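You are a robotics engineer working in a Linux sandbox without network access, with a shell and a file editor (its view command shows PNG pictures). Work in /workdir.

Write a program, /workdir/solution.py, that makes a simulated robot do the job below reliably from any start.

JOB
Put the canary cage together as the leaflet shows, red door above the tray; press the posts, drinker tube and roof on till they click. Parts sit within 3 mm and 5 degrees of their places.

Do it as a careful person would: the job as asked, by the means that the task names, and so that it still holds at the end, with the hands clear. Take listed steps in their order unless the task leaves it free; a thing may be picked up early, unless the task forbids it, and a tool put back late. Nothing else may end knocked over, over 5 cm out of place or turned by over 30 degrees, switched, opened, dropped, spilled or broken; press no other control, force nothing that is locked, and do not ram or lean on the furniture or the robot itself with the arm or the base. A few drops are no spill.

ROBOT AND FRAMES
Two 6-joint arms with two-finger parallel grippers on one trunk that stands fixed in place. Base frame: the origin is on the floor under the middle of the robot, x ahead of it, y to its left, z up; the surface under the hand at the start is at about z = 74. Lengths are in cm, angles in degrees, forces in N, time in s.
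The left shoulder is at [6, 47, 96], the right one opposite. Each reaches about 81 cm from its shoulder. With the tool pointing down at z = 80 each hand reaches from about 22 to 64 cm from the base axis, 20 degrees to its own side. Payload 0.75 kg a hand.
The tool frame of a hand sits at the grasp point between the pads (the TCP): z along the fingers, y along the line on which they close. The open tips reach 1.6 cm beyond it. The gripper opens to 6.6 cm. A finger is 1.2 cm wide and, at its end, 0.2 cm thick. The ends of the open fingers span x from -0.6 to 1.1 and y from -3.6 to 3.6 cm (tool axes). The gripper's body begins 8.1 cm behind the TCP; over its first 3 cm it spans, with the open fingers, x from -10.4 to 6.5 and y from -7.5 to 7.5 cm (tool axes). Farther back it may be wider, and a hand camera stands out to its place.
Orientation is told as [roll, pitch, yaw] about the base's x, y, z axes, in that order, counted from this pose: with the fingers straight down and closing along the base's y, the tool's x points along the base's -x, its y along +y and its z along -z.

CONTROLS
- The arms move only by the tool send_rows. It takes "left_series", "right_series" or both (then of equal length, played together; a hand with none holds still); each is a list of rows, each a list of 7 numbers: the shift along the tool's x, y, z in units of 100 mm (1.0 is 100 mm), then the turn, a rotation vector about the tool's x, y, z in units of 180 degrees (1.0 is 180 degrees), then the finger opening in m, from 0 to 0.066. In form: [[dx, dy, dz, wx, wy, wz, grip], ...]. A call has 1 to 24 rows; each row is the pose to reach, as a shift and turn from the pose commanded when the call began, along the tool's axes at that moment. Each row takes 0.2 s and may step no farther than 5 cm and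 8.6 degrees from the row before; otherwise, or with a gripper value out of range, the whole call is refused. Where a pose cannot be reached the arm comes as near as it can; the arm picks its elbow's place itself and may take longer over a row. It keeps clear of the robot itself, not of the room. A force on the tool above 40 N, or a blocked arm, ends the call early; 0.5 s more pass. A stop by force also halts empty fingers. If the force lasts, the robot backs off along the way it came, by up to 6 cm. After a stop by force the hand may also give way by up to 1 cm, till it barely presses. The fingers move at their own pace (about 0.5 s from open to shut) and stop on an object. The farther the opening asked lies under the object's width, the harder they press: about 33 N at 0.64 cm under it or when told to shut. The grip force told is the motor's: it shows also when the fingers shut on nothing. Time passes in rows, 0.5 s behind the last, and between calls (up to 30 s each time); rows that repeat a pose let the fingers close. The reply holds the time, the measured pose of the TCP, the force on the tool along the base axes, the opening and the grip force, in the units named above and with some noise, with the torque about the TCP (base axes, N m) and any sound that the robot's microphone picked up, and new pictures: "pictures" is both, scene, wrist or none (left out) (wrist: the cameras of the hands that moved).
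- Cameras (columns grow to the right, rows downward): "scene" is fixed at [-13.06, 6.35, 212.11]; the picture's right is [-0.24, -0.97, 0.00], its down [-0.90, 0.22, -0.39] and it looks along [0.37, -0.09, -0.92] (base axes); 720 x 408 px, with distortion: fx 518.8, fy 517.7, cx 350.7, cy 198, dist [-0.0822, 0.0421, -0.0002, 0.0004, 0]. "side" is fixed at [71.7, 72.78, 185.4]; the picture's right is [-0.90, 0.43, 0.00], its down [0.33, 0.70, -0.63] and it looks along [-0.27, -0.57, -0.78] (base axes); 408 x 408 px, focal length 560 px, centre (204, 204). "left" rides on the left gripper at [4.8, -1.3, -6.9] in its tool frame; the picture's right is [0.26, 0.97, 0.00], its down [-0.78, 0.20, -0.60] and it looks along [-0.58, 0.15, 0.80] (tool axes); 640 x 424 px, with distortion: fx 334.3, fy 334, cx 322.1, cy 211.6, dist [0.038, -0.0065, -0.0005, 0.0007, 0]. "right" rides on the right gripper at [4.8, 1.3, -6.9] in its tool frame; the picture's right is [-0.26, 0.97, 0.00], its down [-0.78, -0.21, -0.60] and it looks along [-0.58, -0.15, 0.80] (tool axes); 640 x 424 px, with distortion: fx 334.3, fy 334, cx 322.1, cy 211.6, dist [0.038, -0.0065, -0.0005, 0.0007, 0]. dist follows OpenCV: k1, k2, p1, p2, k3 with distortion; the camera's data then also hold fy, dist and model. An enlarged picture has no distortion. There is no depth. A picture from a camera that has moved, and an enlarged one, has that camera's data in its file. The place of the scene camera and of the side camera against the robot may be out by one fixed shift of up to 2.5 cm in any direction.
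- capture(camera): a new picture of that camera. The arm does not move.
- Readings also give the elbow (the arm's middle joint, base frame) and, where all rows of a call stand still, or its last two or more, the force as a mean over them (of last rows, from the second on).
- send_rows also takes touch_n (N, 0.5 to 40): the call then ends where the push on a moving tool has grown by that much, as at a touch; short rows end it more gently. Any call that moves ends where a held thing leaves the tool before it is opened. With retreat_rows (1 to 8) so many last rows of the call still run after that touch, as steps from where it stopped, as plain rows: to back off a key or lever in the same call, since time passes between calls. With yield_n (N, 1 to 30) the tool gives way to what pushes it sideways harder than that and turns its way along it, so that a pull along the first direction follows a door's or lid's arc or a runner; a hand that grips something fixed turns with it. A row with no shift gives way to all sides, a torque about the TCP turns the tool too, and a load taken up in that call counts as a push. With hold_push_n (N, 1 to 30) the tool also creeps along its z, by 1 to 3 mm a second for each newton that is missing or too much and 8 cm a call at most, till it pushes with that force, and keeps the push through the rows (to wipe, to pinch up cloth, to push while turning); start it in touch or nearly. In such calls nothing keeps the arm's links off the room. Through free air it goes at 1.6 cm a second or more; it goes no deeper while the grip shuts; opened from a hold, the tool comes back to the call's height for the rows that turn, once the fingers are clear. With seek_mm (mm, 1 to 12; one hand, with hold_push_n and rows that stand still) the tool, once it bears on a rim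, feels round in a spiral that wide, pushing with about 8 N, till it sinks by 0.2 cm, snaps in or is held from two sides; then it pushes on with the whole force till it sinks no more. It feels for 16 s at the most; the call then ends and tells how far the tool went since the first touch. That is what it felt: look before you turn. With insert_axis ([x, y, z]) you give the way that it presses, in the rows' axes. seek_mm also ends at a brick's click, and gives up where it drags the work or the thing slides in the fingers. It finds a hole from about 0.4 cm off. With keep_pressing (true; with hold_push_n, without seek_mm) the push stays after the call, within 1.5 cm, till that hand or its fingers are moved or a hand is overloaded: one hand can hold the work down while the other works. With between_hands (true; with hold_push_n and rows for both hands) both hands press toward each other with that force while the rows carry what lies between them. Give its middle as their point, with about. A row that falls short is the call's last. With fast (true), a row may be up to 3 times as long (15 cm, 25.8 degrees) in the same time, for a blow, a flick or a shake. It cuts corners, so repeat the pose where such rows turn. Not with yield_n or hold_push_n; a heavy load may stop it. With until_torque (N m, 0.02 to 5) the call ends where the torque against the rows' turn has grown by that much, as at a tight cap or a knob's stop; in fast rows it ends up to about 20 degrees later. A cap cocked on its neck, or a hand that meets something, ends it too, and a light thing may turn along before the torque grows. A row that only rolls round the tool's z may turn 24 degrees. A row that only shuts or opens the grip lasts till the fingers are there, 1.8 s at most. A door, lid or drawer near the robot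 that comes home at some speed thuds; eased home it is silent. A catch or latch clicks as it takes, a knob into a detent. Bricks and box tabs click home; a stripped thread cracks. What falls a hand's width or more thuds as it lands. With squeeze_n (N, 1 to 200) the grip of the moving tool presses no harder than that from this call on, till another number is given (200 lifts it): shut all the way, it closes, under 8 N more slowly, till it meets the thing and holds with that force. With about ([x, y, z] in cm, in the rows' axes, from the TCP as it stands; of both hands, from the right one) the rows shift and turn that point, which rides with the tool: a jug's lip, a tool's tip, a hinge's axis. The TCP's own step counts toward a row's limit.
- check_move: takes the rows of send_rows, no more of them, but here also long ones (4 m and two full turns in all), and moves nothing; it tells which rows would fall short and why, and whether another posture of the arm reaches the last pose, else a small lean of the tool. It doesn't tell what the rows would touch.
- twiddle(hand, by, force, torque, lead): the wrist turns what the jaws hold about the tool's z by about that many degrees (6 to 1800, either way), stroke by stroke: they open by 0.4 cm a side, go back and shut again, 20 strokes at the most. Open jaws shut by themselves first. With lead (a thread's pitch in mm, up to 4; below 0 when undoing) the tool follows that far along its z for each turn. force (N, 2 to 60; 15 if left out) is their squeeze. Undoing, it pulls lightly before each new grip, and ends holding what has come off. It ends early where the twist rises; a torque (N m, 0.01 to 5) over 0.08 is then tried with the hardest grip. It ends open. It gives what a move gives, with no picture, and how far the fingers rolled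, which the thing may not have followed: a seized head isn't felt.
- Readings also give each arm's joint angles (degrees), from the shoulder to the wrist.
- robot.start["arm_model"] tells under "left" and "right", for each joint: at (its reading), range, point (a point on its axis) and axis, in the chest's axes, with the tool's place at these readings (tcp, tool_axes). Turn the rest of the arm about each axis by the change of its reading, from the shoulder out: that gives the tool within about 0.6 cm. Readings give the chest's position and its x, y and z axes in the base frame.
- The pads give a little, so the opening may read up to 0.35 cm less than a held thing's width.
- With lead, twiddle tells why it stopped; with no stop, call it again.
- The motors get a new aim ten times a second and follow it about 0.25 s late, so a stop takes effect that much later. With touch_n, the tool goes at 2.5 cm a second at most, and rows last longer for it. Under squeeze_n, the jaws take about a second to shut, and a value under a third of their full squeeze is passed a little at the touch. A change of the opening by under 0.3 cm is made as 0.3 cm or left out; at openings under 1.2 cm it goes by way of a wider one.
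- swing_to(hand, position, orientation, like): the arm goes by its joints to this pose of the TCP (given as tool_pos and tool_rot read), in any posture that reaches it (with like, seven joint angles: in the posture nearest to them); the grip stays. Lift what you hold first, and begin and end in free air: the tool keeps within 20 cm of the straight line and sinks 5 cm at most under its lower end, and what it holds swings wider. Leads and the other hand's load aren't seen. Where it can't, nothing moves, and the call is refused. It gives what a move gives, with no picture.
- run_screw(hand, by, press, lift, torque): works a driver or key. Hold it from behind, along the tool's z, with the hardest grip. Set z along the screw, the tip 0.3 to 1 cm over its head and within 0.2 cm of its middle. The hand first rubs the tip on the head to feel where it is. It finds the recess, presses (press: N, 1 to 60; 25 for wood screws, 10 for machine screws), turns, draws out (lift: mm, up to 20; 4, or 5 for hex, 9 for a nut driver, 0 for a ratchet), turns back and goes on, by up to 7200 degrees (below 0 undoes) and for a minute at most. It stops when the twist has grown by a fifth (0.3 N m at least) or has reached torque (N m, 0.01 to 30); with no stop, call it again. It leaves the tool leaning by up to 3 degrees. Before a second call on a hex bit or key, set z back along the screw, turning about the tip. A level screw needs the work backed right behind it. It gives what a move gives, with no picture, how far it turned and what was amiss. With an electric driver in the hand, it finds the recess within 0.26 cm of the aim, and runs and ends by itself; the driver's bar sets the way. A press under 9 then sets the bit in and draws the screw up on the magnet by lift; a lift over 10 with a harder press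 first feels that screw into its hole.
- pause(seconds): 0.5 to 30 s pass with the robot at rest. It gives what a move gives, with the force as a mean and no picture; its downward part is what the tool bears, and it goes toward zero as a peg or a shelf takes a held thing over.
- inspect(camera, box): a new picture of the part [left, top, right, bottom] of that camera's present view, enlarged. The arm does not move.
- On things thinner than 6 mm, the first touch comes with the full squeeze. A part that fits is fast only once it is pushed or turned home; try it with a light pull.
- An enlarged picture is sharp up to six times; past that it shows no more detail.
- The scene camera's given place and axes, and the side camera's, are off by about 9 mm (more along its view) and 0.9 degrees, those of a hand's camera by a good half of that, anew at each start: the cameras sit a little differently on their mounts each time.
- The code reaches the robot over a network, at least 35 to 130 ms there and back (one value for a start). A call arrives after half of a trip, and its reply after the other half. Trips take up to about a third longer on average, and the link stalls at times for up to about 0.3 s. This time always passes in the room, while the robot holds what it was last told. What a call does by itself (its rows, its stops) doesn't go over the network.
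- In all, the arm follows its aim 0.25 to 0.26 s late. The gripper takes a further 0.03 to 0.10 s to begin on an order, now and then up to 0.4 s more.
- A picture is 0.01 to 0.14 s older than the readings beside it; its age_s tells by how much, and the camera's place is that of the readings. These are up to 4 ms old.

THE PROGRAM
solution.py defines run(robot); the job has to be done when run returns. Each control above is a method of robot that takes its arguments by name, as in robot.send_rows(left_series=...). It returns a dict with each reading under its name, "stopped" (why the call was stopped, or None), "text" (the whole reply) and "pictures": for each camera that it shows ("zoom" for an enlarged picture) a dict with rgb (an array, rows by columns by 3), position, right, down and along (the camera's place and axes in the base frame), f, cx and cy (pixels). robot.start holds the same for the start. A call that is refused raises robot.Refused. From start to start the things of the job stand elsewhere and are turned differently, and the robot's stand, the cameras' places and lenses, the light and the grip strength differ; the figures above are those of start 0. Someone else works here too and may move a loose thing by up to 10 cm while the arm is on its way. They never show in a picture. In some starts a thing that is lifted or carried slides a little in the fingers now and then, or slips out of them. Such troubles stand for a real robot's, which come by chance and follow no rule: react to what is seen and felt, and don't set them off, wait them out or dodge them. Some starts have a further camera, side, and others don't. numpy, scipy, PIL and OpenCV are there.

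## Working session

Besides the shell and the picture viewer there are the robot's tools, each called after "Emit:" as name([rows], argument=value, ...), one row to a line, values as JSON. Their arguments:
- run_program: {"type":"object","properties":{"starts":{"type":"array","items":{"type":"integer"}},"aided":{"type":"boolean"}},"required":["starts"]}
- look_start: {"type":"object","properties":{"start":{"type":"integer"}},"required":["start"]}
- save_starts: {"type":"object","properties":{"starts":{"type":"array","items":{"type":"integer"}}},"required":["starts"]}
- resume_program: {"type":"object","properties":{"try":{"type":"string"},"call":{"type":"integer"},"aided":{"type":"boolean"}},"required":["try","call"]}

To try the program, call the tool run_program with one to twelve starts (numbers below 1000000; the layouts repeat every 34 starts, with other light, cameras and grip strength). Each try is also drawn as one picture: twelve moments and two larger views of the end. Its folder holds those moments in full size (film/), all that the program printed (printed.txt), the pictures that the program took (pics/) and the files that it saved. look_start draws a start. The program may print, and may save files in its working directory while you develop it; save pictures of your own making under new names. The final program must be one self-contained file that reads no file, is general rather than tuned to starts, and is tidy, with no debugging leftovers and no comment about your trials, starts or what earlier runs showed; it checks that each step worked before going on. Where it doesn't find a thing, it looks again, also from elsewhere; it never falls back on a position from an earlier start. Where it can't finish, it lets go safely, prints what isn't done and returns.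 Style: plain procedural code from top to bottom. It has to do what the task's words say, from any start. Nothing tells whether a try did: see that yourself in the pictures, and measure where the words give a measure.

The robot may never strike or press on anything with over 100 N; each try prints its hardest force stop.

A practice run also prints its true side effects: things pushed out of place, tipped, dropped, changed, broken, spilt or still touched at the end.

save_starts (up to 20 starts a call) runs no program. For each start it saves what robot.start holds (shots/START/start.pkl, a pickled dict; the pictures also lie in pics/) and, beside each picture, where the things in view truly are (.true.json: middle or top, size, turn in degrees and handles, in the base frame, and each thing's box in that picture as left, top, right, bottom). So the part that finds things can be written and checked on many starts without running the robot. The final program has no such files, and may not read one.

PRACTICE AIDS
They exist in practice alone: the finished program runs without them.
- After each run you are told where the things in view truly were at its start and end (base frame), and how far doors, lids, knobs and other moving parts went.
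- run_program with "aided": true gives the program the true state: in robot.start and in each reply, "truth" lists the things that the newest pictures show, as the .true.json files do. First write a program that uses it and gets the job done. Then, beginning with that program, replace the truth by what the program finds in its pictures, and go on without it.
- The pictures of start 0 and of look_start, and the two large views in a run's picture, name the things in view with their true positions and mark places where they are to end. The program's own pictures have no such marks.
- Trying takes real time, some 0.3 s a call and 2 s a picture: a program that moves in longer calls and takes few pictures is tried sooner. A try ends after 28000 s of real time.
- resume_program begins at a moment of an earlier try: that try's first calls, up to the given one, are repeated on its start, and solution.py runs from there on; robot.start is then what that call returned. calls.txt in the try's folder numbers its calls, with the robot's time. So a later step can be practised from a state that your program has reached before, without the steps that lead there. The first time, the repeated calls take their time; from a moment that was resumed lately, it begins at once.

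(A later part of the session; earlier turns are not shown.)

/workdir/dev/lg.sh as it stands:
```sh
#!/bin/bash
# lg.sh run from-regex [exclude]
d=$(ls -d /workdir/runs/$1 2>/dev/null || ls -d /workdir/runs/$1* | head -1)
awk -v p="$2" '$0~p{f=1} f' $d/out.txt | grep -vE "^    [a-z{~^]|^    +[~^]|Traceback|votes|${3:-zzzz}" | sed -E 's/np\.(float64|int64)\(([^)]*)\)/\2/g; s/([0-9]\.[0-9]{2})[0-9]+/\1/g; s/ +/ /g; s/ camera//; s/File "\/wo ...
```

Emit:
run_program(starts=[33,136,138,140,141,142,143,144,145,146,147,148], aided=true)

```text
start 33: the program ran to its end; ended at 1259 s after 707 calls; force stops 1, the hardest at 40 N; side effects: none; picture: runs/035_start33/film.png
truly, at the start (base frame, cm): cage base middle [51.2, -1.8, 76.3], turned -89.0 degrees; dirt tray middle [38.3, 32.1, 75.0], turned -76.0 degrees; floor grille middle [32.9, -29.1, 75.1], turned -100.0 degrees; door panel middle [58.3, 26.4, 81.5], turned -92.0 degrees; clip panel middle [61.4, 26.3, 81.5], turned 88.0 degrees; end panel middle [52.7, 33.8, 81.5], turned -92.0 degrees; end panel middle [52.3, 19.4, 81.5], turned -92.0 degrees; perch middle [42.7, -28.5, 75.8], turned 0.0 degrees; perch middle [46.3, -28.5, 75.8], turned 0.0 degrees; cuttlebone middle [39.9, -15.3, 77.5], turned 162.0 degrees; seed feeder middle [39.5, -51.8, 76.0], turned 150.0 degrees; seed feeder middle [62.2, -50.2, 76.0], turned 39.0 degrees; drinker foot middle [40.9, 14.5, 76.1], turned 39.0 degrees; corner post middle [63.0, 2.5, 83.0], turned -90.0 degrees; corner post middle [63.0, -2.5, 83.0], turned -90.0 degrees; corner post middle [63.0, -7.5, 83.0], turned -90.0 degrees
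truly, at the end (base frame, cm): cage base middle [34.1, 4.1, 76.3], turned -90.0 degrees; dirt tray middle [31.7, 4.1, 75.4], turned -89.0 degrees; floor grille middle [34.0, 4.2, 77.7], turned 91.0 degrees; door panel middle [28.5, 4.0, 85.6], turned -90.0 degrees; clip panel middle [39.3, 4.2, 85.5], turned 90.0 degrees; end panel middle [34.1, -5.9, 85.5], turned -179.0 degrees; end panel middle [34.0, 14.1, 85.5], turned 0.0 degrees; perch middle [33.9, 8.6, 85.6], turned -89.0 degrees; perch middle [34.0, -0.4, 85.6], turned -89.0 degrees; cuttlebone middle [39.2, 4.3, 86.9], turned 90.0 degrees; seed feeder middle [33.9, 15.5, 81.9], turned -180.0 degrees; seed feeder middle [34.1, -7.3, 81.9], turned 1.0 degrees; drinker foot middle [27.4, -3.1, 82.8], turned -90.0 degrees; corner post middle [28.0, 14.1, 85.3], turned 0.0 degrees; corner post middle [28.1, -5.9, 85.3], turned -179.0 degrees; corner post middle [40.1, -5.8, 85.3], turned 2.0 degrees
done 23 cpu 294 rss ['270444']

start 136: the program ran to its end; ended at 1029 s after 599 calls; force stops 0; side effects: none; picture: runs/035_start136/film.png
truly, at the start (base frame, cm): cage base middle [38.9, -5.4, 76.3], turned 86.0 degrees; dirt tray middle [23.8, 27.4, 75.0], turned -90.0 degrees; floor grille middle [21.3, -28.2, 75.1], turned -90.0 degrees; door panel middle [43.3, 25.3, 81.5], turned -91.0 degrees; clip panel middle [46.4, 25.2, 81.5], turned 89.0 degrees; end panel middle [37.8, 32.6, 81.5], turned -91.0 degrees; end panel middle [37.4, 18.2, 81.5], turned -91.0 degrees; perch middle [33.9, -29.2, 75.8], turned 5.0 degrees; perch middle [37.5, -28.9, 75.8], turned 5.0 degrees; cuttlebone middle [48.9, -22.0, 77.5], turned -25.0 degrees; seed feeder middle [40.3, -56.2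, 76.0], turned -137.0 degrees; seed feeder middle [31.6, -53.0, 76.0], turned 52.0 degrees; drinker foot middle [25.9, -14.4, 76.1], turned 95.0 degrees; corner post middle [53.7, 4.4, 83.0], turned -82.0 degrees; corner post middle [54.4, -0.6, 83.0], turned -82.0 degrees; corner post middle [55.1, -5.5, 83.0], turned -82.0 degrees
truly, at the end (base frame, cm): cage base middle [34.2, -1.8, 76.3], turned -89.0 degrees; dirt tray middle [31.7, -2.0, 75.4], turned -89.0 degrees; floor grille middle [34.2, -1.8, 77.7], turned -88.0 degrees; door panel middle [28.6, -2.0, 85.5], turned -89.0 degrees; clip panel middle [39.4, -1.8, 85.5], turned 92.0 degrees; end panel middle [27.2, -42.4, 74.5], turned -14.0 degrees; end panel middle [34.0, 8.1, 85.5], turned -178.0 degrees; perch middle [33.9, -29.2, 75.8], turned 5.0 degrees; perch middle [37.5, -28.9, 75.8], turned 5.0 degrees; cuttlebone middle [48.9, -22.0, 77.5], turned -25.0 degrees; seed feeder middle [40.3, -56.2, 76.0], turned -137.0 degrees; seed feeder middle [26.0, 29.9, 76.0], turned -131.0 degrees; drinker foot middle [22.1, -21.9, 76.1], turned 80.0 degrees; corner post middle [39.9, 8.3, 85.3], turned 1.0 degrees; corner post middle [28.4, -12.0, 85.3], turned 1.0 degrees; corner post middle [27.9, 8.0, 85.3], turned 1.0 degrees
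done 13 cpu 238 rss ['241144']

start 138: the program ran to its end; ended at 1156 s after 701 calls; force stops 0; side effects: none; picture: runs/035_start138/film.png
truly, at the start (base frame, cm): cage base middle [43.9, -6.4, 76.3], turned 95.0 degrees; dirt tray middle [38.9, 21.3, 75.0], turned -98.0 degrees; floor grille middle [28.1, -40.6, 75.1], turned -88.0 degrees; door panel middle [61.9, 21.7, 81.5], turned -86.0 degrees; clip panel middle [65.0, 21.9, 81.5], turned 94.0 degrees; end panel middle [55.7, 28.5, 81.5], turned -86.0 degrees; end panel middle [56.7, 14.1, 81.5], turned -86.0 degrees; perch middle [37.9, -35.3, 75.8], turned 3.0 degrees; perch middle [41.5, -35.1, 75.8], turned 3.0 degrees; cuttlebone middle [40.7, -23.9, 77.5], turned 125.0 degrees; seed feeder middle [30.0, -55.0, 76.0], turned -19.0 degrees; seed feeder middle [45.4, -56.0, 76.0], turned -109.0 degrees; drinker foot middle [24.5, 1.9, 76.1], turned -27.0 degrees; corner post middle [57.4, -3.5, 83.0], turned -94.0 degrees; corner post middle [57.0, -8.5, 83.0], turned -94.0 degrees; corner post middle [56.6, -13.5, 83.0], turned -94.0 degrees
truly, at the end (base frame, cm): cage base middle [33.9, 1.5, 76.3], turned -90.0 degrees; dirt tray middle [31.5, 1.5, 75.4], turned -90.0 degrees; floor grille middle [33.9, 1.5, 77.7], turned -90.0 degrees; door panel middle [28.4, 1.5, 85.6], turned -90.0 degrees; clip panel middle [39.2, 1.5, 85.5], turned 90.0 degrees; end panel middle [34.1, -8.5, 85.5], turned -180.0 degrees; end panel middle [33.9, 11.5, 85.5], turned 0.0 degrees; perch middle [33.8, 6.0, 85.6], turned 90.0 degrees; perch middle [33.8, -3.0, 85.6], turned -90.0 degrees; cuttlebone middle [39.1, 1.6, 86.9], turned -90.0 degrees; seed feeder middle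 [33.9, 12.9, 81.9], turned -180.0 degrees; seed feeder middle [34.1, -9.9, 81.9], turned 0.0 degrees; drinker foot middle [27.3, -5.6, 82.8], turned -90.0 degrees; corner post middle [28.0, -8.5, 85.3], turned -89.0 degrees; corner post middle [27.9, 11.5, 85.3], turned -89.0 degrees; corner post middle [40.0, -8.5, 85.3], turned -89.0 degrees
done 23 cpu 298 rss ['262428']

start 140: the program ran to its end; ended at 1239 s after 756 calls; force stops 0; side effects: none; picture: runs/035_start140/film.png
truly, at the start (base frame, cm): cage base middle [47.1, 2.5, 76.3], turned -172.0 degrees; dirt tray middle [35.9, 27.7, 75.0], turned -97.0 degrees; floor grille middle [34.0, -26.7, 75.1], turned -89.0 degrees; door panel middle [55.4, 32.6, 81.5], turned -96.0 degrees; clip panel middle [58.5, 32.3, 81.5], turned 84.0 degrees; end panel middle [50.4, 40.3, 81.5], turned -96.0 degrees; end panel middle [49.0, 26.0, 81.5], turned -96.0 degrees; perch middle [42.5, -21.2, 75.8], turned 2.0 degrees; perch middle [46.1, -21.0, 75.8], turned 2.0 degrees; cuttlebone middle [41.9, -44.0, 77.5], turned -170.0 degrees; seed feeder middle [44.0, -52.5, 76.0], turned -104.0 degrees; seed feeder middle [45.2, -38.6, 76.0], turned 9.0 degrees; drinker foot middle [30.5, -12.0, 76.1], turned -68.0 degrees; corner post middle [64.5, 3.0, 83.0], turned -81.0 degrees; corner post middle [65.3, -2.0, 83.0], turned -81.0 degrees; corner post middle [66.1, -6.9, 83.0], turned -81.0 degrees
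truly, at the end (base frame, cm): cage base middle [33.6, -0.6, 76.3], turned -91.0 degrees; dirt tray middle [31.3, -0.6, 75.4], turned -91.0 degrees; floor grille middle [33.7, -0.6, 77.7], turned -90.0 degrees; door panel middle [28.0, -0.6, 85.5], turned -91.0 degrees; clip panel middle [38.9, -0.6, 85.5], turned 89.0 degrees; end panel middle [33.4, -10.6, 85.5], turned 179.0 degrees; end panel middle [33.8, 9.5, 85.5], turned -1.0 degrees; perch middle [33.4, -5.1, 85.6], turned -90.0 degrees; perch middle [33.5, 3.9, 85.6], turned 90.0 degrees; cuttlebone middle [38.7, -0.5, 86.9], turned -91.0 degrees; seed feeder middle [33.5, -12.1, 81.9], turned -1.0 degrees; seed feeder middle [33.9, 10.9, 81.9], turned 179.0 degrees; drinker foot middle [26.8, -7.7, 82.8], turned -91.0 degrees; corner post middle [27.5, -10.5, 85.3], turned -91.0 degrees; corner post middle [27.7, 9.5, 85.3], turned -91.0 degrees; corner post middle [39.5, -10.7, 85.3], turned -90.0 degrees
done 23 cpu 310 rss ['272160']

start 141: the program ran to its end; ended at 1203 s after 700 calls; force stops 0; side effects: none; picture: runs/035_start141/film.png
truly, at the start (base frame, cm): cage base middle [45.2, -2.8, 76.3], turned -94.0 degrees; dirt tray middle [33.7, 36.3, 75.0], turned -92.0 degrees; floor grille middle [28.3, -27.0, 75.1], turned -90.0 degrees; door panel middle [54.3, 27.7, 81.5], turned -101.0 degrees; clip panel middle [57.3, 27.2, 81.5], turned 79.0 degrees; end panel middle [49.9, 35.9, 81.5], turned -101.0 degrees; end panel middle [47.3, 21.7, 81.5], turned -101.0 degrees; perch middle [37.7, -23.5, 75.8], turned 0.0 degrees; perch middle [41.3, -23.5, 75.8], turned 0.0 degrees; cuttlebone middle [28.3, 3.0, 77.5], turned 16.0 degrees; seed feeder middle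 [41.4, -54.9, 76.0], turned -54.0 degrees; seed feeder middle [28.5, -44.1, 76.0], turned 86.0 degrees; drinker foot middle [34.8, 20.0, 76.1], turned 99.0 degrees; corner post middle [61.0, 3.5, 83.0], turned -99.0 degrees; corner post middle [60.2, -1.4, 83.0], turned -99.0 degrees; corner post middle [59.4, -6.3, 83.0], turned -99.0 degrees
truly, at the end (base frame, cm): cage base middle [33.5, -1.9, 76.3], turned -89.0 degrees; dirt tray middle [31.1, -2.0, 75.4], turned -89.0 degrees; floor grille middle [33.6, -2.0, 77.7], turned 91.0 degrees; door panel middle [27.9, -2.1, 85.6], turned -89.0 degrees; clip panel middle [38.7, -1.9, 85.5], turned 91.0 degrees; end panel middle [33.7, -11.9, 85.5], turned -179.0 degrees; end panel middle [33.4, 8.1, 85.5], turned -179.0 degrees; perch middle [33.4, 2.6, 85.6], turned -89.0 degrees; perch middle [33.6, -6.5, 85.6], turned -89.0 degrees; cuttlebone middle [38.6, -1.8, 86.9], turned -89.0 degrees; seed feeder middle [33.7, -13.3, 81.9], turned 1.0 degrees; seed feeder middle [33.4, 9.6, 81.9], turned -179.0 degrees; drinker foot middle [26.9, -9.2, 82.8], turned -89.0 degrees; corner post middle [39.4, 8.1, 85.3], turned -91.0 degrees; corner post middle [27.4, 8.0, 85.3], turned -179.0 degrees; corner post middle [27.6, -12.0, 85.3], turned -90.0 degrees
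done 23 cpu 284 rss ['273676']

start 142: the program ran to its end; ended at 1101 s after 663 calls; force stops 0; side effects: none; picture: runs/035_start142/film.png
truly, at the start (base frame, cm): cage base middle [45.4, -8.1, 76.3], turned -92.0 degrees; dirt tray middle [35.8, 18.7, 75.0], turned -91.0 degrees; floor grille middle [27.2, -31.8, 75.1], turned -92.0 degrees; door panel middle [60.1, 27.4, 81.5], turned -61.0 degrees; clip panel middle [62.7, 28.9, 81.5], turned 119.0 degrees; end panel middle [51.5, 30.9, 81.5], turned -61.0 degrees; end panel middle [58.5, 18.3, 81.5], turned -61.0 degrees; perch middle [37.3, -29.3, 75.8], turned 1.0 degrees; perch middle [40.9, -29.2, 75.8], turned 1.0 degrees; cuttlebone middle [44.6, -51.7, 77.5], turned 101.0 degrees; seed feeder middle [37.3, -60.0, 76.0], turned -139.0 degrees; seed feeder middle [51.2, -53.6, 76.0], turned -42.0 degrees; drinker foot middle [26.8, -0.8, 76.1], turned 55.0 degrees; corner post middle [57.6, 6.3, 83.0], turned -81.0 degrees; corner post middle [58.4, 1.3, 83.0], turned -81.0 degrees; corner post middle [59.1, -3.6, 83.0], turned -81.0 degrees
truly, at the end (base frame, cm): cage base middle [34.1, -2.0, 76.3], turned -88.0 degrees; dirt tray middle [31.7, -2.1, 75.4], turned -88.0 degrees; floor grille middle [34.1, -2.1, 77.7], turned 92.0 degrees; door panel middle [28.6, -2.1, 85.6], turned -88.0 degrees; clip panel middle [39.3, -1.9, 85.5], turned 92.0 degrees; end panel middle [34.5, -12.0, 85.5], turned -178.0 degrees; end panel middle [33.8, 8.0, 85.5], turned 2.0 degrees; perch middle [33.9, 2.5, 85.6], turned -89.0 degrees; perch middle [34.1, -6.5, 85.6], turned -89.0 degrees; cuttlebone middle [39.2, -1.8, 86.9], turned -88.0 degrees; seed feeder middle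 [34.5, -13.4, 81.9], turned 2.0 degrees; seed feeder middle [33.8, 9.5, 81.9], turned -178.0 degrees; drinker foot middle [27.6, -9.4, 82.8], turned -88.0 degrees; corner post middle [39.8, 8.2, 85.3], turned -89.0 degrees; corner post middle [27.8, 7.8, 85.3], turned -88.0 degrees; corner post middle [28.4, -12.2, 85.3], turned 1.0 degrees
done 23 cpu 273 rss ['265792']

start 143: the program ran to its end; ended at 1233 s after 688 calls; force stops 0; side effects: none; picture: runs/035_start143/film.png
truly, at the start (base frame, cm): cage base middle [45.7, -2.2, 76.3], turned -96.0 degrees; dirt tray middle [35.5, 33.8, 75.0], turned -91.0 degrees; floor grille middle [34.2, -28.1, 75.1], turned -90.0 degrees; door panel middle [54.1, 28.8, 81.5], turned -93.0 degrees; clip panel middle [57.1, 28.6, 81.5], turned 87.0 degrees; end panel middle [48.7, 36.3, 81.5], turned -93.0 degrees; end panel middle [47.9, 21.9, 81.5], turned -93.0 degrees; perch middle [42.4, -23.7, 75.8], turned 1.0 degrees; perch middle [46.0, -23.7, 75.8], turned 1.0 degrees; cuttlebone middle [51.3, -44.0, 77.5], turned 83.0 degrees; seed feeder middle [40.0, -42.8, 76.0], turned -166.0 degrees; seed feeder middle [40.5, -55.6, 76.0], turned 35.0 degrees; drinker foot middle [31.8, 13.9, 76.1], turned -106.0 degrees; corner post middle [58.9, 10.1, 83.0], turned -82.0 degrees; corner post middle [59.6, 5.2, 83.0], turned -82.0 degrees; corner post middle [60.3, 0.2, 83.0], turned -82.0 degrees
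truly, at the end (base frame, cm): cage base middle [33.9, -1.3, 76.3], turned -89.0 degrees; dirt tray middle [31.5, -1.4, 75.4], turned -89.0 degrees; floor grille middle [33.9, -1.2, 77.7], turned 91.0 degrees; door panel middle [28.3, -1.4, 85.6], turned -89.0 degrees; clip panel middle [39.1, -1.2, 85.5], turned 91.0 degrees; end panel middle [34.1, -11.3, 85.5], turned -179.0 degrees; end panel middle [33.8, 8.8, 85.5], turned -179.0 degrees; perch middle [33.7, 3.1, 85.6], turned -89.0 degrees; perch middle [33.8, -5.8, 85.6], turned -89.0 degrees; cuttlebone middle [39.0, -1.2, 86.9], turned -89.0 degrees; seed feeder middle [33.7, 10.2, 81.9], turned -179.0 degrees; seed feeder middle [34.0, -12.7, 81.9], turned 1.0 degrees; drinker foot middle [27.2, -8.5, 82.8], turned -89.0 degrees; corner post middle [40.0, -11.2, 85.3], turned -180.0 degrees; corner post middle [27.7, 8.6, 85.3], turned -89.0 degrees; corner post middle [28.0, -11.4, 85.3], turned -88.0 degrees
done 23 cpu 306 rss ['267196']

start 144: the program ran to its end; ended at 1199 s after 700 calls; force stops 0; side effects: none; picture: runs/035_start144/film.png
truly, at the start (base frame, cm): cage base middle [45.7, -11.7, 76.3], turned 94.0 degrees; dirt tray middle [31.4, 16.9, 75.0], turned 90.0 degrees; floor grille middle [28.5, -33.9, 75.1], turned -91.0 degrees; door panel middle [52.4, 22.6, 81.5], turned -100.0 degrees; clip panel middle [55.4, 22.0, 81.5], turned 80.0 degrees; end panel middle [47.9, 30.6, 81.5], turned -100.0 degrees; end panel middle [45.5, 16.5, 81.5], turned -100.0 degrees; perch middle [37.6, -32.6, 75.8], turned 1.0 degrees; perch middle [41.2, -32.6, 75.8], turned 1.0 degrees; cuttlebone middle [36.0, -56.0, 77.5], turned -136.0 degrees; seed feeder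 middle [29.9, -63.2, 76.0], turned -179.0 degrees; seed feeder middle [36.5, -49.7, 76.0], turned -90.0 degrees; drinker foot middle [30.3, -14.0, 76.1], turned -67.0 degrees; corner post middle [59.5, -1.8, 83.0], turned -85.0 degrees; corner post middle [59.9, -6.8, 83.0], turned -85.0 degrees; corner post middle [60.4, -11.7, 83.0], turned -85.0 degrees
truly, at the end (base frame, cm): cage base middle [35.3, -2.3, 76.3], turned -99.0 degrees; dirt tray middle [32.9, -2.0, 75.4], turned -99.0 degrees; floor grille middle [35.3, -2.4, 77.7], turned -99.0 degrees; door panel middle [29.7, -1.5, 85.5], turned -99.0 degrees; clip panel middle [40.4, -3.1, 85.5], turned 81.0 degrees; end panel middle [33.7, -12.2, 85.5], turned 171.0 degrees; end panel middle [36.9, 7.5, 85.5], turned 171.0 degrees; perch middle [35.9, 2.2, 85.6], turned 81.0 degrees; perch middle [34.5, -6.8, 85.6], turned -99.0 degrees; cuttlebone middle [40.5, -3.1, 86.9], turned 81.0 degrees; seed feeder middle [33.5, -13.6, 81.9], turned -9.0 degrees; seed feeder middle [37.1, 8.9, 81.9], turned 171.0 degrees; drinker foot middle [27.4, -8.3, 82.8], turned -99.0 degrees; corner post middle [27.7, -11.2, 85.3], turned -10.0 degrees; corner post middle [39.6, -13.2, 85.3], turned -98.0 degrees; corner post middle [42.8, 6.6, 85.3], turned -9.0 degrees
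done 23 cpu 327 rss ['266232']

start 145: the program ran to its end; ended at 1181 s after 674 calls; force stops 0; side effects: none; picture: runs/035_start145/film.png
truly, at the start (base frame, cm): cage base middle [51.3, -0.5, 76.3], turned -91.0 degrees; dirt tray middle [35.8, 27.3, 75.0], turned -104.0 degrees; floor grille middle [33.4, -22.9, 75.1], turned -86.0 degrees; door panel middle [57.2, 33.3, 81.5], turned -84.0 degrees; clip panel middle [60.2, 33.6, 81.5], turned 96.0 degrees; end panel middle [50.7, 39.9, 81.5], turned -84.0 degrees; end panel middle [52.1, 25.6, 81.5], turned -84.0 degrees; perch middle [43.5, -24.2, 75.8], turned -3.0 degrees; perch middle [47.1, -24.4, 75.8], turned -3.0 degrees; cuttlebone middle [42.9, -47.9, 77.5], turned 174.0 degrees; seed feeder middle [36.2, -38.2, 76.0], turned 101.0 degrees; seed feeder middle [52.7, -47.2, 76.0], turned -49.0 degrees; drinker foot middle [36.1, 8.4, 76.1], turned -168.0 degrees; corner post middle [65.0, 1.3, 83.0], turned -88.0 degrees; corner post middle [65.2, -3.7, 83.0], turned -88.0 degrees; corner post middle [65.4, -8.6, 83.0], turned -88.0 degrees
truly, at the end (base frame, cm): cage base middle [33.7, -1.9, 76.3], turned -89.0 degrees; dirt tray middle [31.3, -2.0, 75.4], turned -89.0 degrees; floor grille middle [33.8, -1.9, 77.7], turned 91.0 degrees; door panel middle [28.1, -2.0, 85.6], turned -89.0 degrees; clip panel middle [38.9, -1.8, 85.5], turned 91.0 degrees; end panel middle [33.8, -11.9, 85.5], turned -179.0 degrees; end panel middle [33.5, 8.1, 85.5], turned -179.0 degrees; perch middle [33.6, 2.5, 85.6], turned -89.0 degrees; perch middle [33.7, -6.5, 85.6], turned -89.0 degrees; cuttlebone middle [38.8, -1.8, 86.9], turned -89.0 degrees; seed feeder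 middle [33.5, 9.6, 81.9], turned -179.0 degrees; seed feeder middle [33.8, -13.3, 81.9], turned 1.0 degrees; drinker foot middle [27.1, -9.1, 82.8], turned -89.0 degrees; corner post middle [27.8, -12.0, 85.3], turned -90.0 degrees; corner post middle [27.6, 8.0, 85.3], turned -89.0 degrees; corner post middle [39.8, -11.8, 85.3], turned -89.0 degrees
done 23 cpu 307 rss ['269616']

start 146: the program ran to its end; ended at 1214 s after 740 calls; force stops 0; side effects: none; picture: runs/035_start146/film.png
truly, at the start (base frame, cm): cage base middle [50.8, -8.6, 76.3], turned -95.0 degrees; dirt tray middle [37.3, 17.3, 75.0], turned -86.0 degrees; floor grille middle [33.9, -33.6, 75.1], turned -91.0 degrees; door panel middle [57.0, 21.2, 81.5], turned -82.0 degrees; clip panel middle [60.0, 21.6, 81.5], turned 98.0 degrees; end panel middle [50.3, 27.5, 81.5], turned -82.0 degrees; end panel middle [52.3, 13.3, 81.5], turned -82.0 degrees; perch middle [42.5, -36.1, 75.8], turned 0.0 degrees; perch middle [46.1, -36.1, 75.8], turned 0.0 degrees; cuttlebone middle [44.3, -23.7, 77.5], turned -172.0 degrees; seed feeder middle [32.0, -50.5, 76.0], turned 158.0 degrees; seed feeder middle [40.3, -58.2, 76.0], turned -161.0 degrees; drinker foot middle [38.4, 0.0, 76.1], turned 162.0 degrees; corner post middle [63.1, -3.3, 83.0], turned -88.0 degrees; corner post middle [63.2, -8.3, 83.0], turned -88.0 degrees; corner post middle [63.4, -13.3, 83.0], turned -88.0 degrees
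truly, at the end (base frame, cm): cage base middle [34.4, -2.5, 76.3], turned -91.0 degrees; dirt tray middle [31.9, -2.5, 75.4], turned -91.0 degrees; floor grille middle [34.4, -2.4, 77.7], turned 89.0 degrees; door panel middle [28.8, -2.4, 85.5], turned -91.0 degrees; clip panel middle [39.7, -2.5, 85.5], turned 89.0 degrees; end panel middle [34.4, -12.5, 85.5], turned 180.0 degrees; end panel middle [34.5, 7.5, 85.5], turned 0.0 degrees; perch middle [34.3, 2.1, 85.6], turned -90.0 degrees; perch middle [34.3, -6.9, 85.6], turned -91.0 degrees; cuttlebone middle [39.6, -2.4, 86.9], turned 89.0 degrees; seed feeder middle [34.5, 8.9, 81.9], turned 180.0 degrees; seed feeder middle [34.4, -13.9, 81.9], turned 0.0 degrees; drinker foot middle [27.6, -9.5, 82.8], turned -91.0 degrees; corner post middle [28.5, 7.6, 85.3], turned -91.0 degrees; corner post middle [28.3, -12.4, 85.3], turned -2.0 degrees; corner post middle [40.5, 7.5, 85.3], turned -1.0 degrees
done 23 cpu 305 rss ['267860']

start 147: the program ran to its end; ended at 1225 s after 690 calls; force stops 0; side effects: none; picture: runs/035_start147/film.png
truly, at the start (base frame, cm): cage base middle [39.9, 0.2, 76.3], turned -5.0 degrees; dirt tray middle [32.2, 27.9, 75.0], turned -78.0 degrees; floor grille middle [29.0, -21.7, 75.1], turned -80.0 degrees; door panel middle [61.3, 34.9, 81.5], turned -96.0 degrees; clip panel middle [64.4, 34.5, 81.5], turned 84.0 degrees; end panel middle [56.4, 42.7, 81.5], turned -96.0 degrees; end panel middle [54.8, 28.4, 81.5], turned -96.0 degrees; perch middle [40.1, -18.5, 75.8], turned 0.0 degrees; perch middle [43.7, -18.6, 75.8], turned 0.0 degrees; cuttlebone middle [28.9, -40.7, 77.5], turned -167.0 degrees; seed feeder middle [47.5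, -39.3, 76.0], turned 65.0 degrees; seed feeder middle [38.1, -37.3, 76.0], turned -177.0 degrees; drinker foot middle [31.9, 13.1, 76.1], turned 122.0 degrees; corner post middle [56.8, 15.9, 83.0], turned -91.0 degrees; corner post middle [56.7, 10.9, 83.0], turned -91.0 degrees; corner post middle [56.7, 5.9, 83.0], turned -91.0 degrees
truly, at the end (base frame, cm): cage base middle [33.9, 1.6, 76.3], turned -81.0 degrees; dirt tray middle [31.6, 1.3, 75.4], turned -81.0 degrees; floor grille middle [34.0, 1.7, 77.7], turned 99.0 degrees; door panel middle [28.4, 0.8, 85.6], turned -81.0 degrees; clip panel middle [39.1, 2.5, 85.5], turned 99.0 degrees; end panel middle [35.6, -8.2, 85.5], turned -171.0 degrees; end panel middle [32.3, 11.5, 85.5], turned -171.0 degrees; perch middle [33.2, 6.2, 85.6], turned -81.0 degrees; perch middle [34.5, -2.7, 85.6], turned -81.0 degrees; cuttlebone middle [39.0, 2.6, 86.9], turned 99.0 degrees; seed feeder middle [35.8, -9.6, 81.9], turned 9.0 degrees; seed feeder middle [32.2, 12.9, 81.9], turned -171.0 degrees; drinker foot middle [28.5, -6.5, 82.8], turned -81.0 degrees; corner post middle [38.3, 12.5, 85.3], turned -81.0 degrees; corner post middle [41.5, -7.3, 85.3], turned -171.0 degrees; corner post middle [29.6, -9.2, 85.3], turned -171.0 degrees
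done 23 cpu 320 rss ['260812']

start 148: the program ran to its end; ended at 1160 s after 696 calls; force stops 0; side effects: none; picture: runs/035_start148/film.png
truly, at the start (base frame, cm): cage base middle [40.6, -11.8, 76.3], turned 84.0 degrees; dirt tray middle [32.3, 25.1, 75.0], turned -116.0 degrees; floor grille middle [27.6, -35.4, 75.1], turned -98.0 degrees; door panel middle [55.2, 20.5, 81.5], turned -100.0 degrees; clip panel middle [58.2, 20.0, 81.5], turned 80.0 degrees; end panel middle [50.8, 28.6, 81.5], turned -100.0 degrees; end panel middle [48.3, 14.4, 81.5], turned -100.0 degrees; perch middle [37.6, -33.3, 75.8], turned 3.0 degrees; perch middle [41.2, -33.1, 75.8], turned 3.0 degrees; cuttlebone middle [36.3, -48.0, 77.5], turned 4.0 degrees; seed feeder middle [26.7, -49.4, 76.0], turned -133.0 degrees; seed feeder middle [39.5, -55.3, 76.0], turned 6.0 degrees; drinker foot middle [25.4, 6.5, 76.1], turned 122.0 degrees; corner post middle [55.8, -2.7, 83.0], turned -75.0 degrees; corner post middle [57.1, -7.5, 83.0], turned -75.0 degrees; corner post middle [58.3, -12.3, 83.0], turned -75.0 degrees
truly, at the end (base frame, cm): cage base middle [33.6, -2.1, 76.3], turned -90.0 degrees; dirt tray middle [31.1, -2.1, 75.4], turned -90.0 degrees; floor grille middle [33.7, -2.1, 77.7], turned -90.0 degrees; door panel middle [28.0, -2.0, 85.6], turned -90.0 degrees; clip panel middle [38.8, -2.0, 85.5], turned 90.0 degrees; end panel middle [33.6, -12.1, 85.5], turned 180.0 degrees; end panel middle [33.7, 7.9, 85.5], turned 0.0 degrees; perch middle [33.6, 2.5, 85.6], turned -90.0 degrees; perch middle [33.4, -6.5, 85.6], turned -90.0 degrees; cuttlebone middle [38.7, -1.9, 86.9], turned 90.0 degrees; seed feeder middle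 [33.7, 9.4, 81.9], turned 180.0 degrees; seed feeder middle [33.5, -13.5, 81.9], turned 0.0 degrees; drinker foot middle [26.8, -9.2, 82.8], turned -90.0 degrees; corner post middle [39.6, 7.9, 85.3], turned 0.0 degrees; corner post middle [39.5, -12.1, 85.3], turned -90.0 degrees; corner post middle [27.6, 8.0, 85.3], turned 0.0 degrees
done 23 cpu 294 rss ['267872']
```

```bash
cd /workdir/dev; python fin.py 035; grep -c "trying again" ../runs/035*/out.txt; grep -h -B1 "trying again" ../runs/035*/out.txt | grep "trying" ; ./lg.sh 035_start136 "STEP 13" "wider|settle" | head -90
```

```text
035_start136 trouble.pkl 
035_start138 s23.pkl tray 0.05/0/0 gril 0.00/0/0 pane 0.11/0/1 pane 0.07/0/0 pane 0.21/0/0 pane 0.05/0/0 perc 0.10/0/3 perc 0.10/0/3 cutt 0.11/0/0 feed 0.05/0/2 feed 0.21/0/2 foot 0.12/0/2 post 0.11/1/0 post 0.05/1/0 post 0.11/1/0
035_start140 s23.pkl tray 0.12/0/0 gril 0.10/1/0 pane 0.11/0/0 pane 0.12/0/0 pane 0.06/0/0 pane 0.12/0/0 perc 0.12/1/0 perc 0.18/1/5 cutt 0.22/0/0 feed 0.11/0/1 feed 0.11/0/1 foot 0.05/0/2 post 0.09/0/0 post 0.09/0/0 post 0.09/1/0
035_start141 s23.pkl tray 0.08/0/0 gril 0.14/0/0 pane 0.11/0/0 pane 0.12/0/0 pane 0.06/0/0 pane 0.09/0/0 perc 0.02/0/3 perc 0.10/0/0 cutt 0.11/0/1 feed 0.05/0/2 feed 0.11/0/1 foot 0.03/0/2 post 0.14/-2/0 post 0.09/0/0 post 0.09/-1/0
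035_start142 s23.pkl tray 0.05/0/0 gril 0.10/0/0 pane 0.14/0/0 pane 0.11/0/0 pane 0.07/0/0 pane 0.07/0/0 perc 0.04/-1/0 perc 0.16/-1/0 cutt 0.11/0/0 feed 0.04/0/2 feed 0.11/0/1 foot 0.05/0/2 post 0.07/-1/0 post 0.07/0/0 post 0.07/-1/0
035_start143 s23.pkl tray 0.08/0/0 gril 0.10/0/0 pane 0.05/0/1 pane 0.07/0/0 pane 0.06/0/1 pane 0.14/0/0 perc 0.16/0/0 perc 0.18/0/0 cutt 0.11/0/1 feed 0.05/0/1 feed 0.11/0/2 foot 0.15/0/2 post 0.09/-1/0 post 0.06/0/0 post 0.09/1/0
035_start144 s23.pkl tray 0.10/0/0 gril 0.10/0/0 pane 0.11/0/0 pane 0.10/0/0 pane 0.07/0/0 pane 0.10/0/1 perc 0.12/0/0 perc 0.11/0/1 cutt 0.08/0/0 feed 0.01/0/2 feed 0.11/0/2 foot 0.16/0/2 post 0.13/-1/0 post 0.12/1/0 post 0.06/0/0
035_start145 s23.pkl tray 0.08/0/0 gril 0.10/0/0 pane 0.05/0/0 pane 0.07/0/0 pane 0.09/0/1 pane 0.06/0/0 perc 0.10/0/0 perc 0.13/0/0 cutt 0.11/0/0 feed 0.05/0/1 feed 0.11/0/2 foot 0.09/0/2 post 0.09/-1/0 post 0.09/0/0 post 0.09/0/0
035_start146 s23.pkl tray 0.12/0/0 gril 0.10/0/0 pane 0.05/0/0 pane 0.12/0/0 pane 0.18/1/1 pane 0.09/1/1 perc 0.20/1/0 perc 0.10/0/0 cutt 0.20/0/0 feed 0.11/1/2 feed 0.21/1/2 foot 0.06/0/2 post 0.09/0/0 post 0.09/-1/0 post 0.14/0/0
035_start147 s23.pkl tray 0.11/0/0 gril 0.14/0/0 pane 0.10/0/0 pane 0.09/0/0 pane 0.16/0/1 pane 0.07/0/0 perc 0.16/0/3 perc 0.18/0/0 cutt 0.20/0/0 feed 0.15/0/2 feed 0.09/0/2 foot 0.10/0/2 post 0.11/0/0 post 0.13/0/0 post 0.08/0/0
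035_start148 s23.pkl tray 0.11/0/0 gril 0.10/0/0 pane 0.11/0/0 pane 0.12/0/0 pane 0.05/0/1 pane 0.11/0/0 perc 0.10/0/2 perc 0.22/0/0 cutt 0.23/0/0 feed 0.11/0/2 feed 0.11/0/2 foot 0.12/0/2 post 0.05/0/0 post 0.11/0/0 post 0.11/0/0
035_start33 s23.pkl tray 0.05/1/0 gril 0.14/1/0 pane 0.11/0/0 pane 0.12/0/0 pane 0.05/1/0 pane 0.11/0/0 perc 0.20/1/0 perc 0.10/1/0 cutt 0.23/0/0 feed 0.21/0/2 feed 0.05/1/1 foot 0.03/0/2 post 0.11/0/0 post 0.05/1/0 post 0.11/2/0
../runs/035_start136/out.txt:8
../runs/035_start138/out.txt:0
../runs/035_start140/out.txt:1
../runs/035_start141/out.txt:0
../runs/035_start142/out.txt:0
../runs/035_start143/out.txt:0
../runs/035_start144/out.txt:1
../runs/035_start145/out.txt:0
../runs/035_start146/out.txt:2
../runs/035_start147/out.txt:0
../runs/035_start148/out.txt:0
../runs/035_start33/out.txt:0
clip panel: the clip panel has slipped out of the fingers; trying again
clip panel: the left arm was stopped on its way; trying again
end panel: the end panel does not slide down; trying again
end panel: the arms can't bring the end panel to its place; trying again
end panel: the arms can't bring the end panel to its place; trying again
end panel: the arms can't bring the end panel to its place; trying again
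end panel: the arms can't bring the end panel to its place; trying again
end panel: the arms can't bring the end panel to its place; trying again
cage site: the base has slipped out of the fingers; trying again
cage site: no clear way for the left arm; trying again
tray: the tray is not in its place; trying again
post: the post does not go in; trying again
 846.4 STEP 13 end panel
 846.4 sight scene roof: share 0.85 d2 0.0 [-0. -0. 0. -0.02 -0. 0. ]
 846.4 sight scene feeder 2: share 0.76 d2 0.2 [ 0.05 0.09 -0.21 0.02 -0.02 0.02]
 846.4 sight scene foot: share 0.69 d2 0.2 [ 0.02 -0.04 0.25 0.03 -0.03 -0.02]
 846.4 sight scene tube: share 0.75 d2 6.2 [ 1.72 -0.08 -0.02 -0.01 0.04 -0. ]
 846.4 sight scene cuttlebone: share 0.62 d2 0.0 [-0.01 0. -0.04 -0.03 0.01 -0.04]
 846.4 sight scene base: share 0.63 d2 0.0 [-0. -0. 0. 0.01 0. 0. ]
 846.4 sight scene feeder 1: share 0.71 d2 0.1 [-0.03 -0.03 -0.14 -0.03 0.01 -0. ]
 863.0 sight scene end panel 1: share 0.01 d2 0.6 [-0.13 0.04 -0.01 2.08 -0. 0.07]
 866.9 sight left end panel 1: share 0.00 d2 0.4 [-0.12 -0.1 -0.09 1.28 0.06 0.01]
 869.7 sight left end panel 1: share 0.00 d2 0.7 [ 0.1 0.16 0.11 -1.79 -0.01 -0.07]
 869.7 measure end panel 1 doubt 1.26 {'end panel 1': [False, False, False]}
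 872.9 spot scene end panel 1 [0.73]
 872.9 sight scene end panel 1: share 0.52 d2 2.1 [-0.02 0.37 0.16 -0.03 0.24 -0.01]
 872.9 plan end panel 1 {'cost': inf}
 872.9 == checkpoint trouble cpu 200
end panel: the arms can't bring the end panel to its place; trying again
 883.7 sight scene roof: share 0.85 d2 0.0 [-0. -0. -0. -0.02 -0. -0. ]
 883.7 sight scene feeder 2: share 0.79 d2 0.2 [ 0.04 0.08 -0.19 0.05 -0. 0.02]
 883.7 sight scene foot: share 0.69 d2 0.2 [ 0.03 -0.04 0.28 0.03 -0.01 0.03]
 883.7 sight scene tube: share 0.75 d2 0.0 [-0.01 -0.09 0.01 -0.01 -0.19 -0. ]
 883.7 sight scene cuttlebone: share 0.62 d2 0.0 [-0.01 0. -0.03 -0.05 0.01 -0.04]
 883.7 sight scene base: share 0.60 d2 0.0 [-0. 0. -0.04 0.01 0. -0.01]
 883.7 sight scene feeder 1: share 0.74 d2 0.1 [-0.03 -0.03 -0.11 -0.02 0.05 -0.01]
 890.9 sight scene end panel 1: share 0.01 d2 0.5 [-0.07 0.04 -0.01 2.07 -0.01 0.06]
 894.5 sight left end panel 1: share 0.00 d2 0.0 [-0.18 0.03 0.01 0.44 -0.02 0.01]
 898.4 sight left end panel 1: share 0.01 d2 0.7 [ 0.18 0.1 0.1 -2.07 -0. -0.03]
 898.4 measure end panel 1 doubt 1.26 {'end panel 1': [False, False, False]}
 903.0 spot scene end panel 1 [0.54]
 903.0 sight scene end panel 1: share 0.52 d2 2.1 [-0.02 0.37 -0.02 -0.03 0.24 -0.01]
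 903.0 plan foot {'cost': 2.68, 'hand': 'right', 'hold': 0.3, 'stop': array([ 23.1, -22.2, 74. ]), 'new hold': 0.2}
 911.7 sight right foot: share 0.88 d2 0.4 [-0.01 0.07 0.08 0.08 0.02 -0.1 ]
 913.2 measure foot doubt 0.11 {'foot': []}
 913.2 sight right foot: share 0.83 d2 0.2 [-0.03 0. 0.01 -0.07 0.03 -0.09]
 918.4 grip right foot width 2.84 of 3.00 off [-0.11 0.19 -0.1 0.19 -0.27 -0.43]
 919.5 sight right foot: share 0.72 d2 1.2 [-0.01 -0.03 0.05 -0.65 -0.64 0.26]
 919.5 plan foot {'cost': 2.38, 'hand': 'right', 'hold': 0.0, 'stop': array([ 23.1, -22.2, 74. ]), 'new hold': 0.2}
 928.8 sight right foot: share 0.80 d2 0.1 [ 0.01 0.03 0.02 -0.14 0. 0.17]
 928.8 plan tube {'cost': 7.07, 'hand': 'right', 'hold': 2.3, 'stop': array([ 49.3, -54.5, 75.4]), 'new hold': 0.6}
 933.9 sight right tube: share 0.59 d2 0.3 [-0.04 -0.07 -0.02 0.01 0.15 -0.05]
 935.2 measure tube doubt 0.13 {'tube': []}
 935.2 sight right tube: share 0.58 d2 0.4 [-0.03 -0.05 0.03 -0.04 0.08 -0.03]
 938.0 grip right tube width 2.57 of 2.78 off [-0.01 0.06 -0.05 0.03 -0.02 -0.03]
 939.2 sight right tube: share 0.64 d2 13.7 [-0.19 0.03 -0.19 -0.26 2.7 -0.03]
 939.2 plan tube {'cost': 4.75, 'hand': 'right', 'hold': 0.0, 'stop': array([ 49.3, -54.5, 75.4]), 'new hold': 0.6}
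 948.8 sight right tube: share 0.73 d2 0.3 [ 0.16 0. -0. -0.09 -1.62 0.03]
 948.8 plan end panel 1 {'cost': inf}
 948.8 == checkpoint trouble cpu 216
end panel: the arms can't bring the end panel to its place; trying again
 956.0 sight scene roof: share 0.85 d2 0.0 [-0. -0. 0. -0.02 -0. 0. ]
 956.0 sight scene feeder 2: share 0.78 d2 0.1 [ 0.03 0.06 -0.15 0.07 -0. -0. ]
 956.0 sight scene foot: share 0.74 d2 0.2 [-0.02 -0.05 -0.04 -0. 0.02 -0.02]
 956.0 sight scene tube: share 0.89 d2 0.4 [-0.12 -0.42 0.2 0.03 -0.02 0. ]
 956.0 sight scene cuttlebone: share 0.62 d2 0.0 [-0.01 0. -0.03 -0.05 0.01 -0.03]
 956.0 sight scene base: share 0.60 d2 0.0 [-0. 0. -0.02 0.01 0. -0. ]
 956.0 sight scene feeder 1: share 0.73 d2 0.1 [-0.03 -0.03 -0.13 -0.02 0.05 0.01]
 962.8 sight scene end panel 1: share 0.02 d2 2.2 [-0.02 -0.22 0.03 2.71 0.01 0.04]
 966.1 sight left end panel 1: share 0.00 d2 0.3 [-0.16 -0.09 -0.08 1.32 0.09 -0. ]
 968.4 sight left end panel 1: share 0.00 d2 0.8 [ 0.01 0.14 0.1 -2. -0.01 -0.05]
 968.4 measure end panel 1 doubt 1.26 {'end panel 1': [False, False, False]}
 971.8 spot scene end panel 1 [0.78]
 971.8 sight scene end panel 1: share 0.75 d2 1.3 [ 0.01 0.28 -0. 0. -0.07 -0.07]
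 971.8 plan end panel 1 {'cost': inf}
 971.8 == checkpoint trouble cpu 224
end panel: the arms can't bring the end panel to its place; trying again
 983.0 sight scene roof: share 0.85 d2 0.0 [-0. -0. -0.01 -0.02 -0.01 0. ]
 983.0 sight scene feeder 2: share 0.79 d2 0.1 [ 0.03 0.06 -0.14 0.05 -0. -0. ]
 983.0 sight scene foot: share 0.74 d2 0.0 [-0.01 0. -0.03 -0.01 0.02 0.01]
 983.0 sight scene tube: share 0.89 d2 0.5 [-0.12 -0.43 0.18 0.03 0.01 0. ]
 983.0 sight scene cuttlebone: share 0.62 d2 0.0 [-0.01 0. -0.03 -0.05 0.01 -0.03]
 983.0 sight scene base: share 0.59 d2 0.0 [-0. 0. -0.03 0.01 0. -0. ]
 983.0 sight scene feeder 1: share 0.73 d2 0.1 [-0.03 -0.03 -0.12 -0.02 0.05 -0.01]
 989.7 sight scene end panel 1: share 0.02 d2 2.3 [ 0.24 -0.23 0.03 2.65 0.01 0.07]
 992.8 sight left end panel 1: share 0.00 d2 0.3 [-0.29 -0.08 -0.07 0.96 0.03 0.01]
 996.6 sight left end panel 1: share 0.01 d2 1.1 [ 0.22 0.14 0.13 -2.41 0. -0.04]
 996.6 measure end panel 1 doubt 1.26 {'end panel 1': [False, False, False]}
1001.0 spot scene end panel 1 [0.77]
1001.0 sight scene end panel 1: share 0.75 d2 1.2 [ 0.01 0.27 0.01 0. -0.04 -0.07]
1001.0 plan end panel 1 {'cost': inf}
1001.0 == checkpoint trouble cpu 230
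end panel: the arms can't bring the end panel to its place; trying again
1011.2 sight scene roof: share 0.85 d2 0.0 [-0. -0. -0.01 -0.02 -0. -0. ]
1011.2 sight scene feeder 2: share 0.78 d2 0.1 [ 0.04 0.08 -0.2 0.03 -0.01 0.02]
1011.2 sight scene foot: share 0.73 d2 0.0 [-0.01 0. -0.06 0. 0.02 0.02]
1011.2 sight scene tube: share 0.89 d2 0.5 [-0.11 -0.43 0.18 0.04 0.01 0. ]
1011.2 sight scene cuttlebone: share 0.62 d2 0.0 [-0.01 0. -0.03 -0.06 0.01 -0.04]
1011.2 sight scene base: share 0.60 d2 0.0 [-0. 0. -0.03 0.01 0. -0.01]
1011.2 sight scene feeder 1: share 0.74 d2 0.1 [-0.03 -0.03 -0.1 -0.02 0.04 -0.01]
1018.0 sight scene end panel 1: share 0.02 d2 2.4 [ 0.15 -0.23 0.03 2.63 0. 0.02]
1021.7 sight left end panel 1: share 0.00 d2 0.5 [-0.29 -0.12 -0.11 1.54 0.05 0. ]
```

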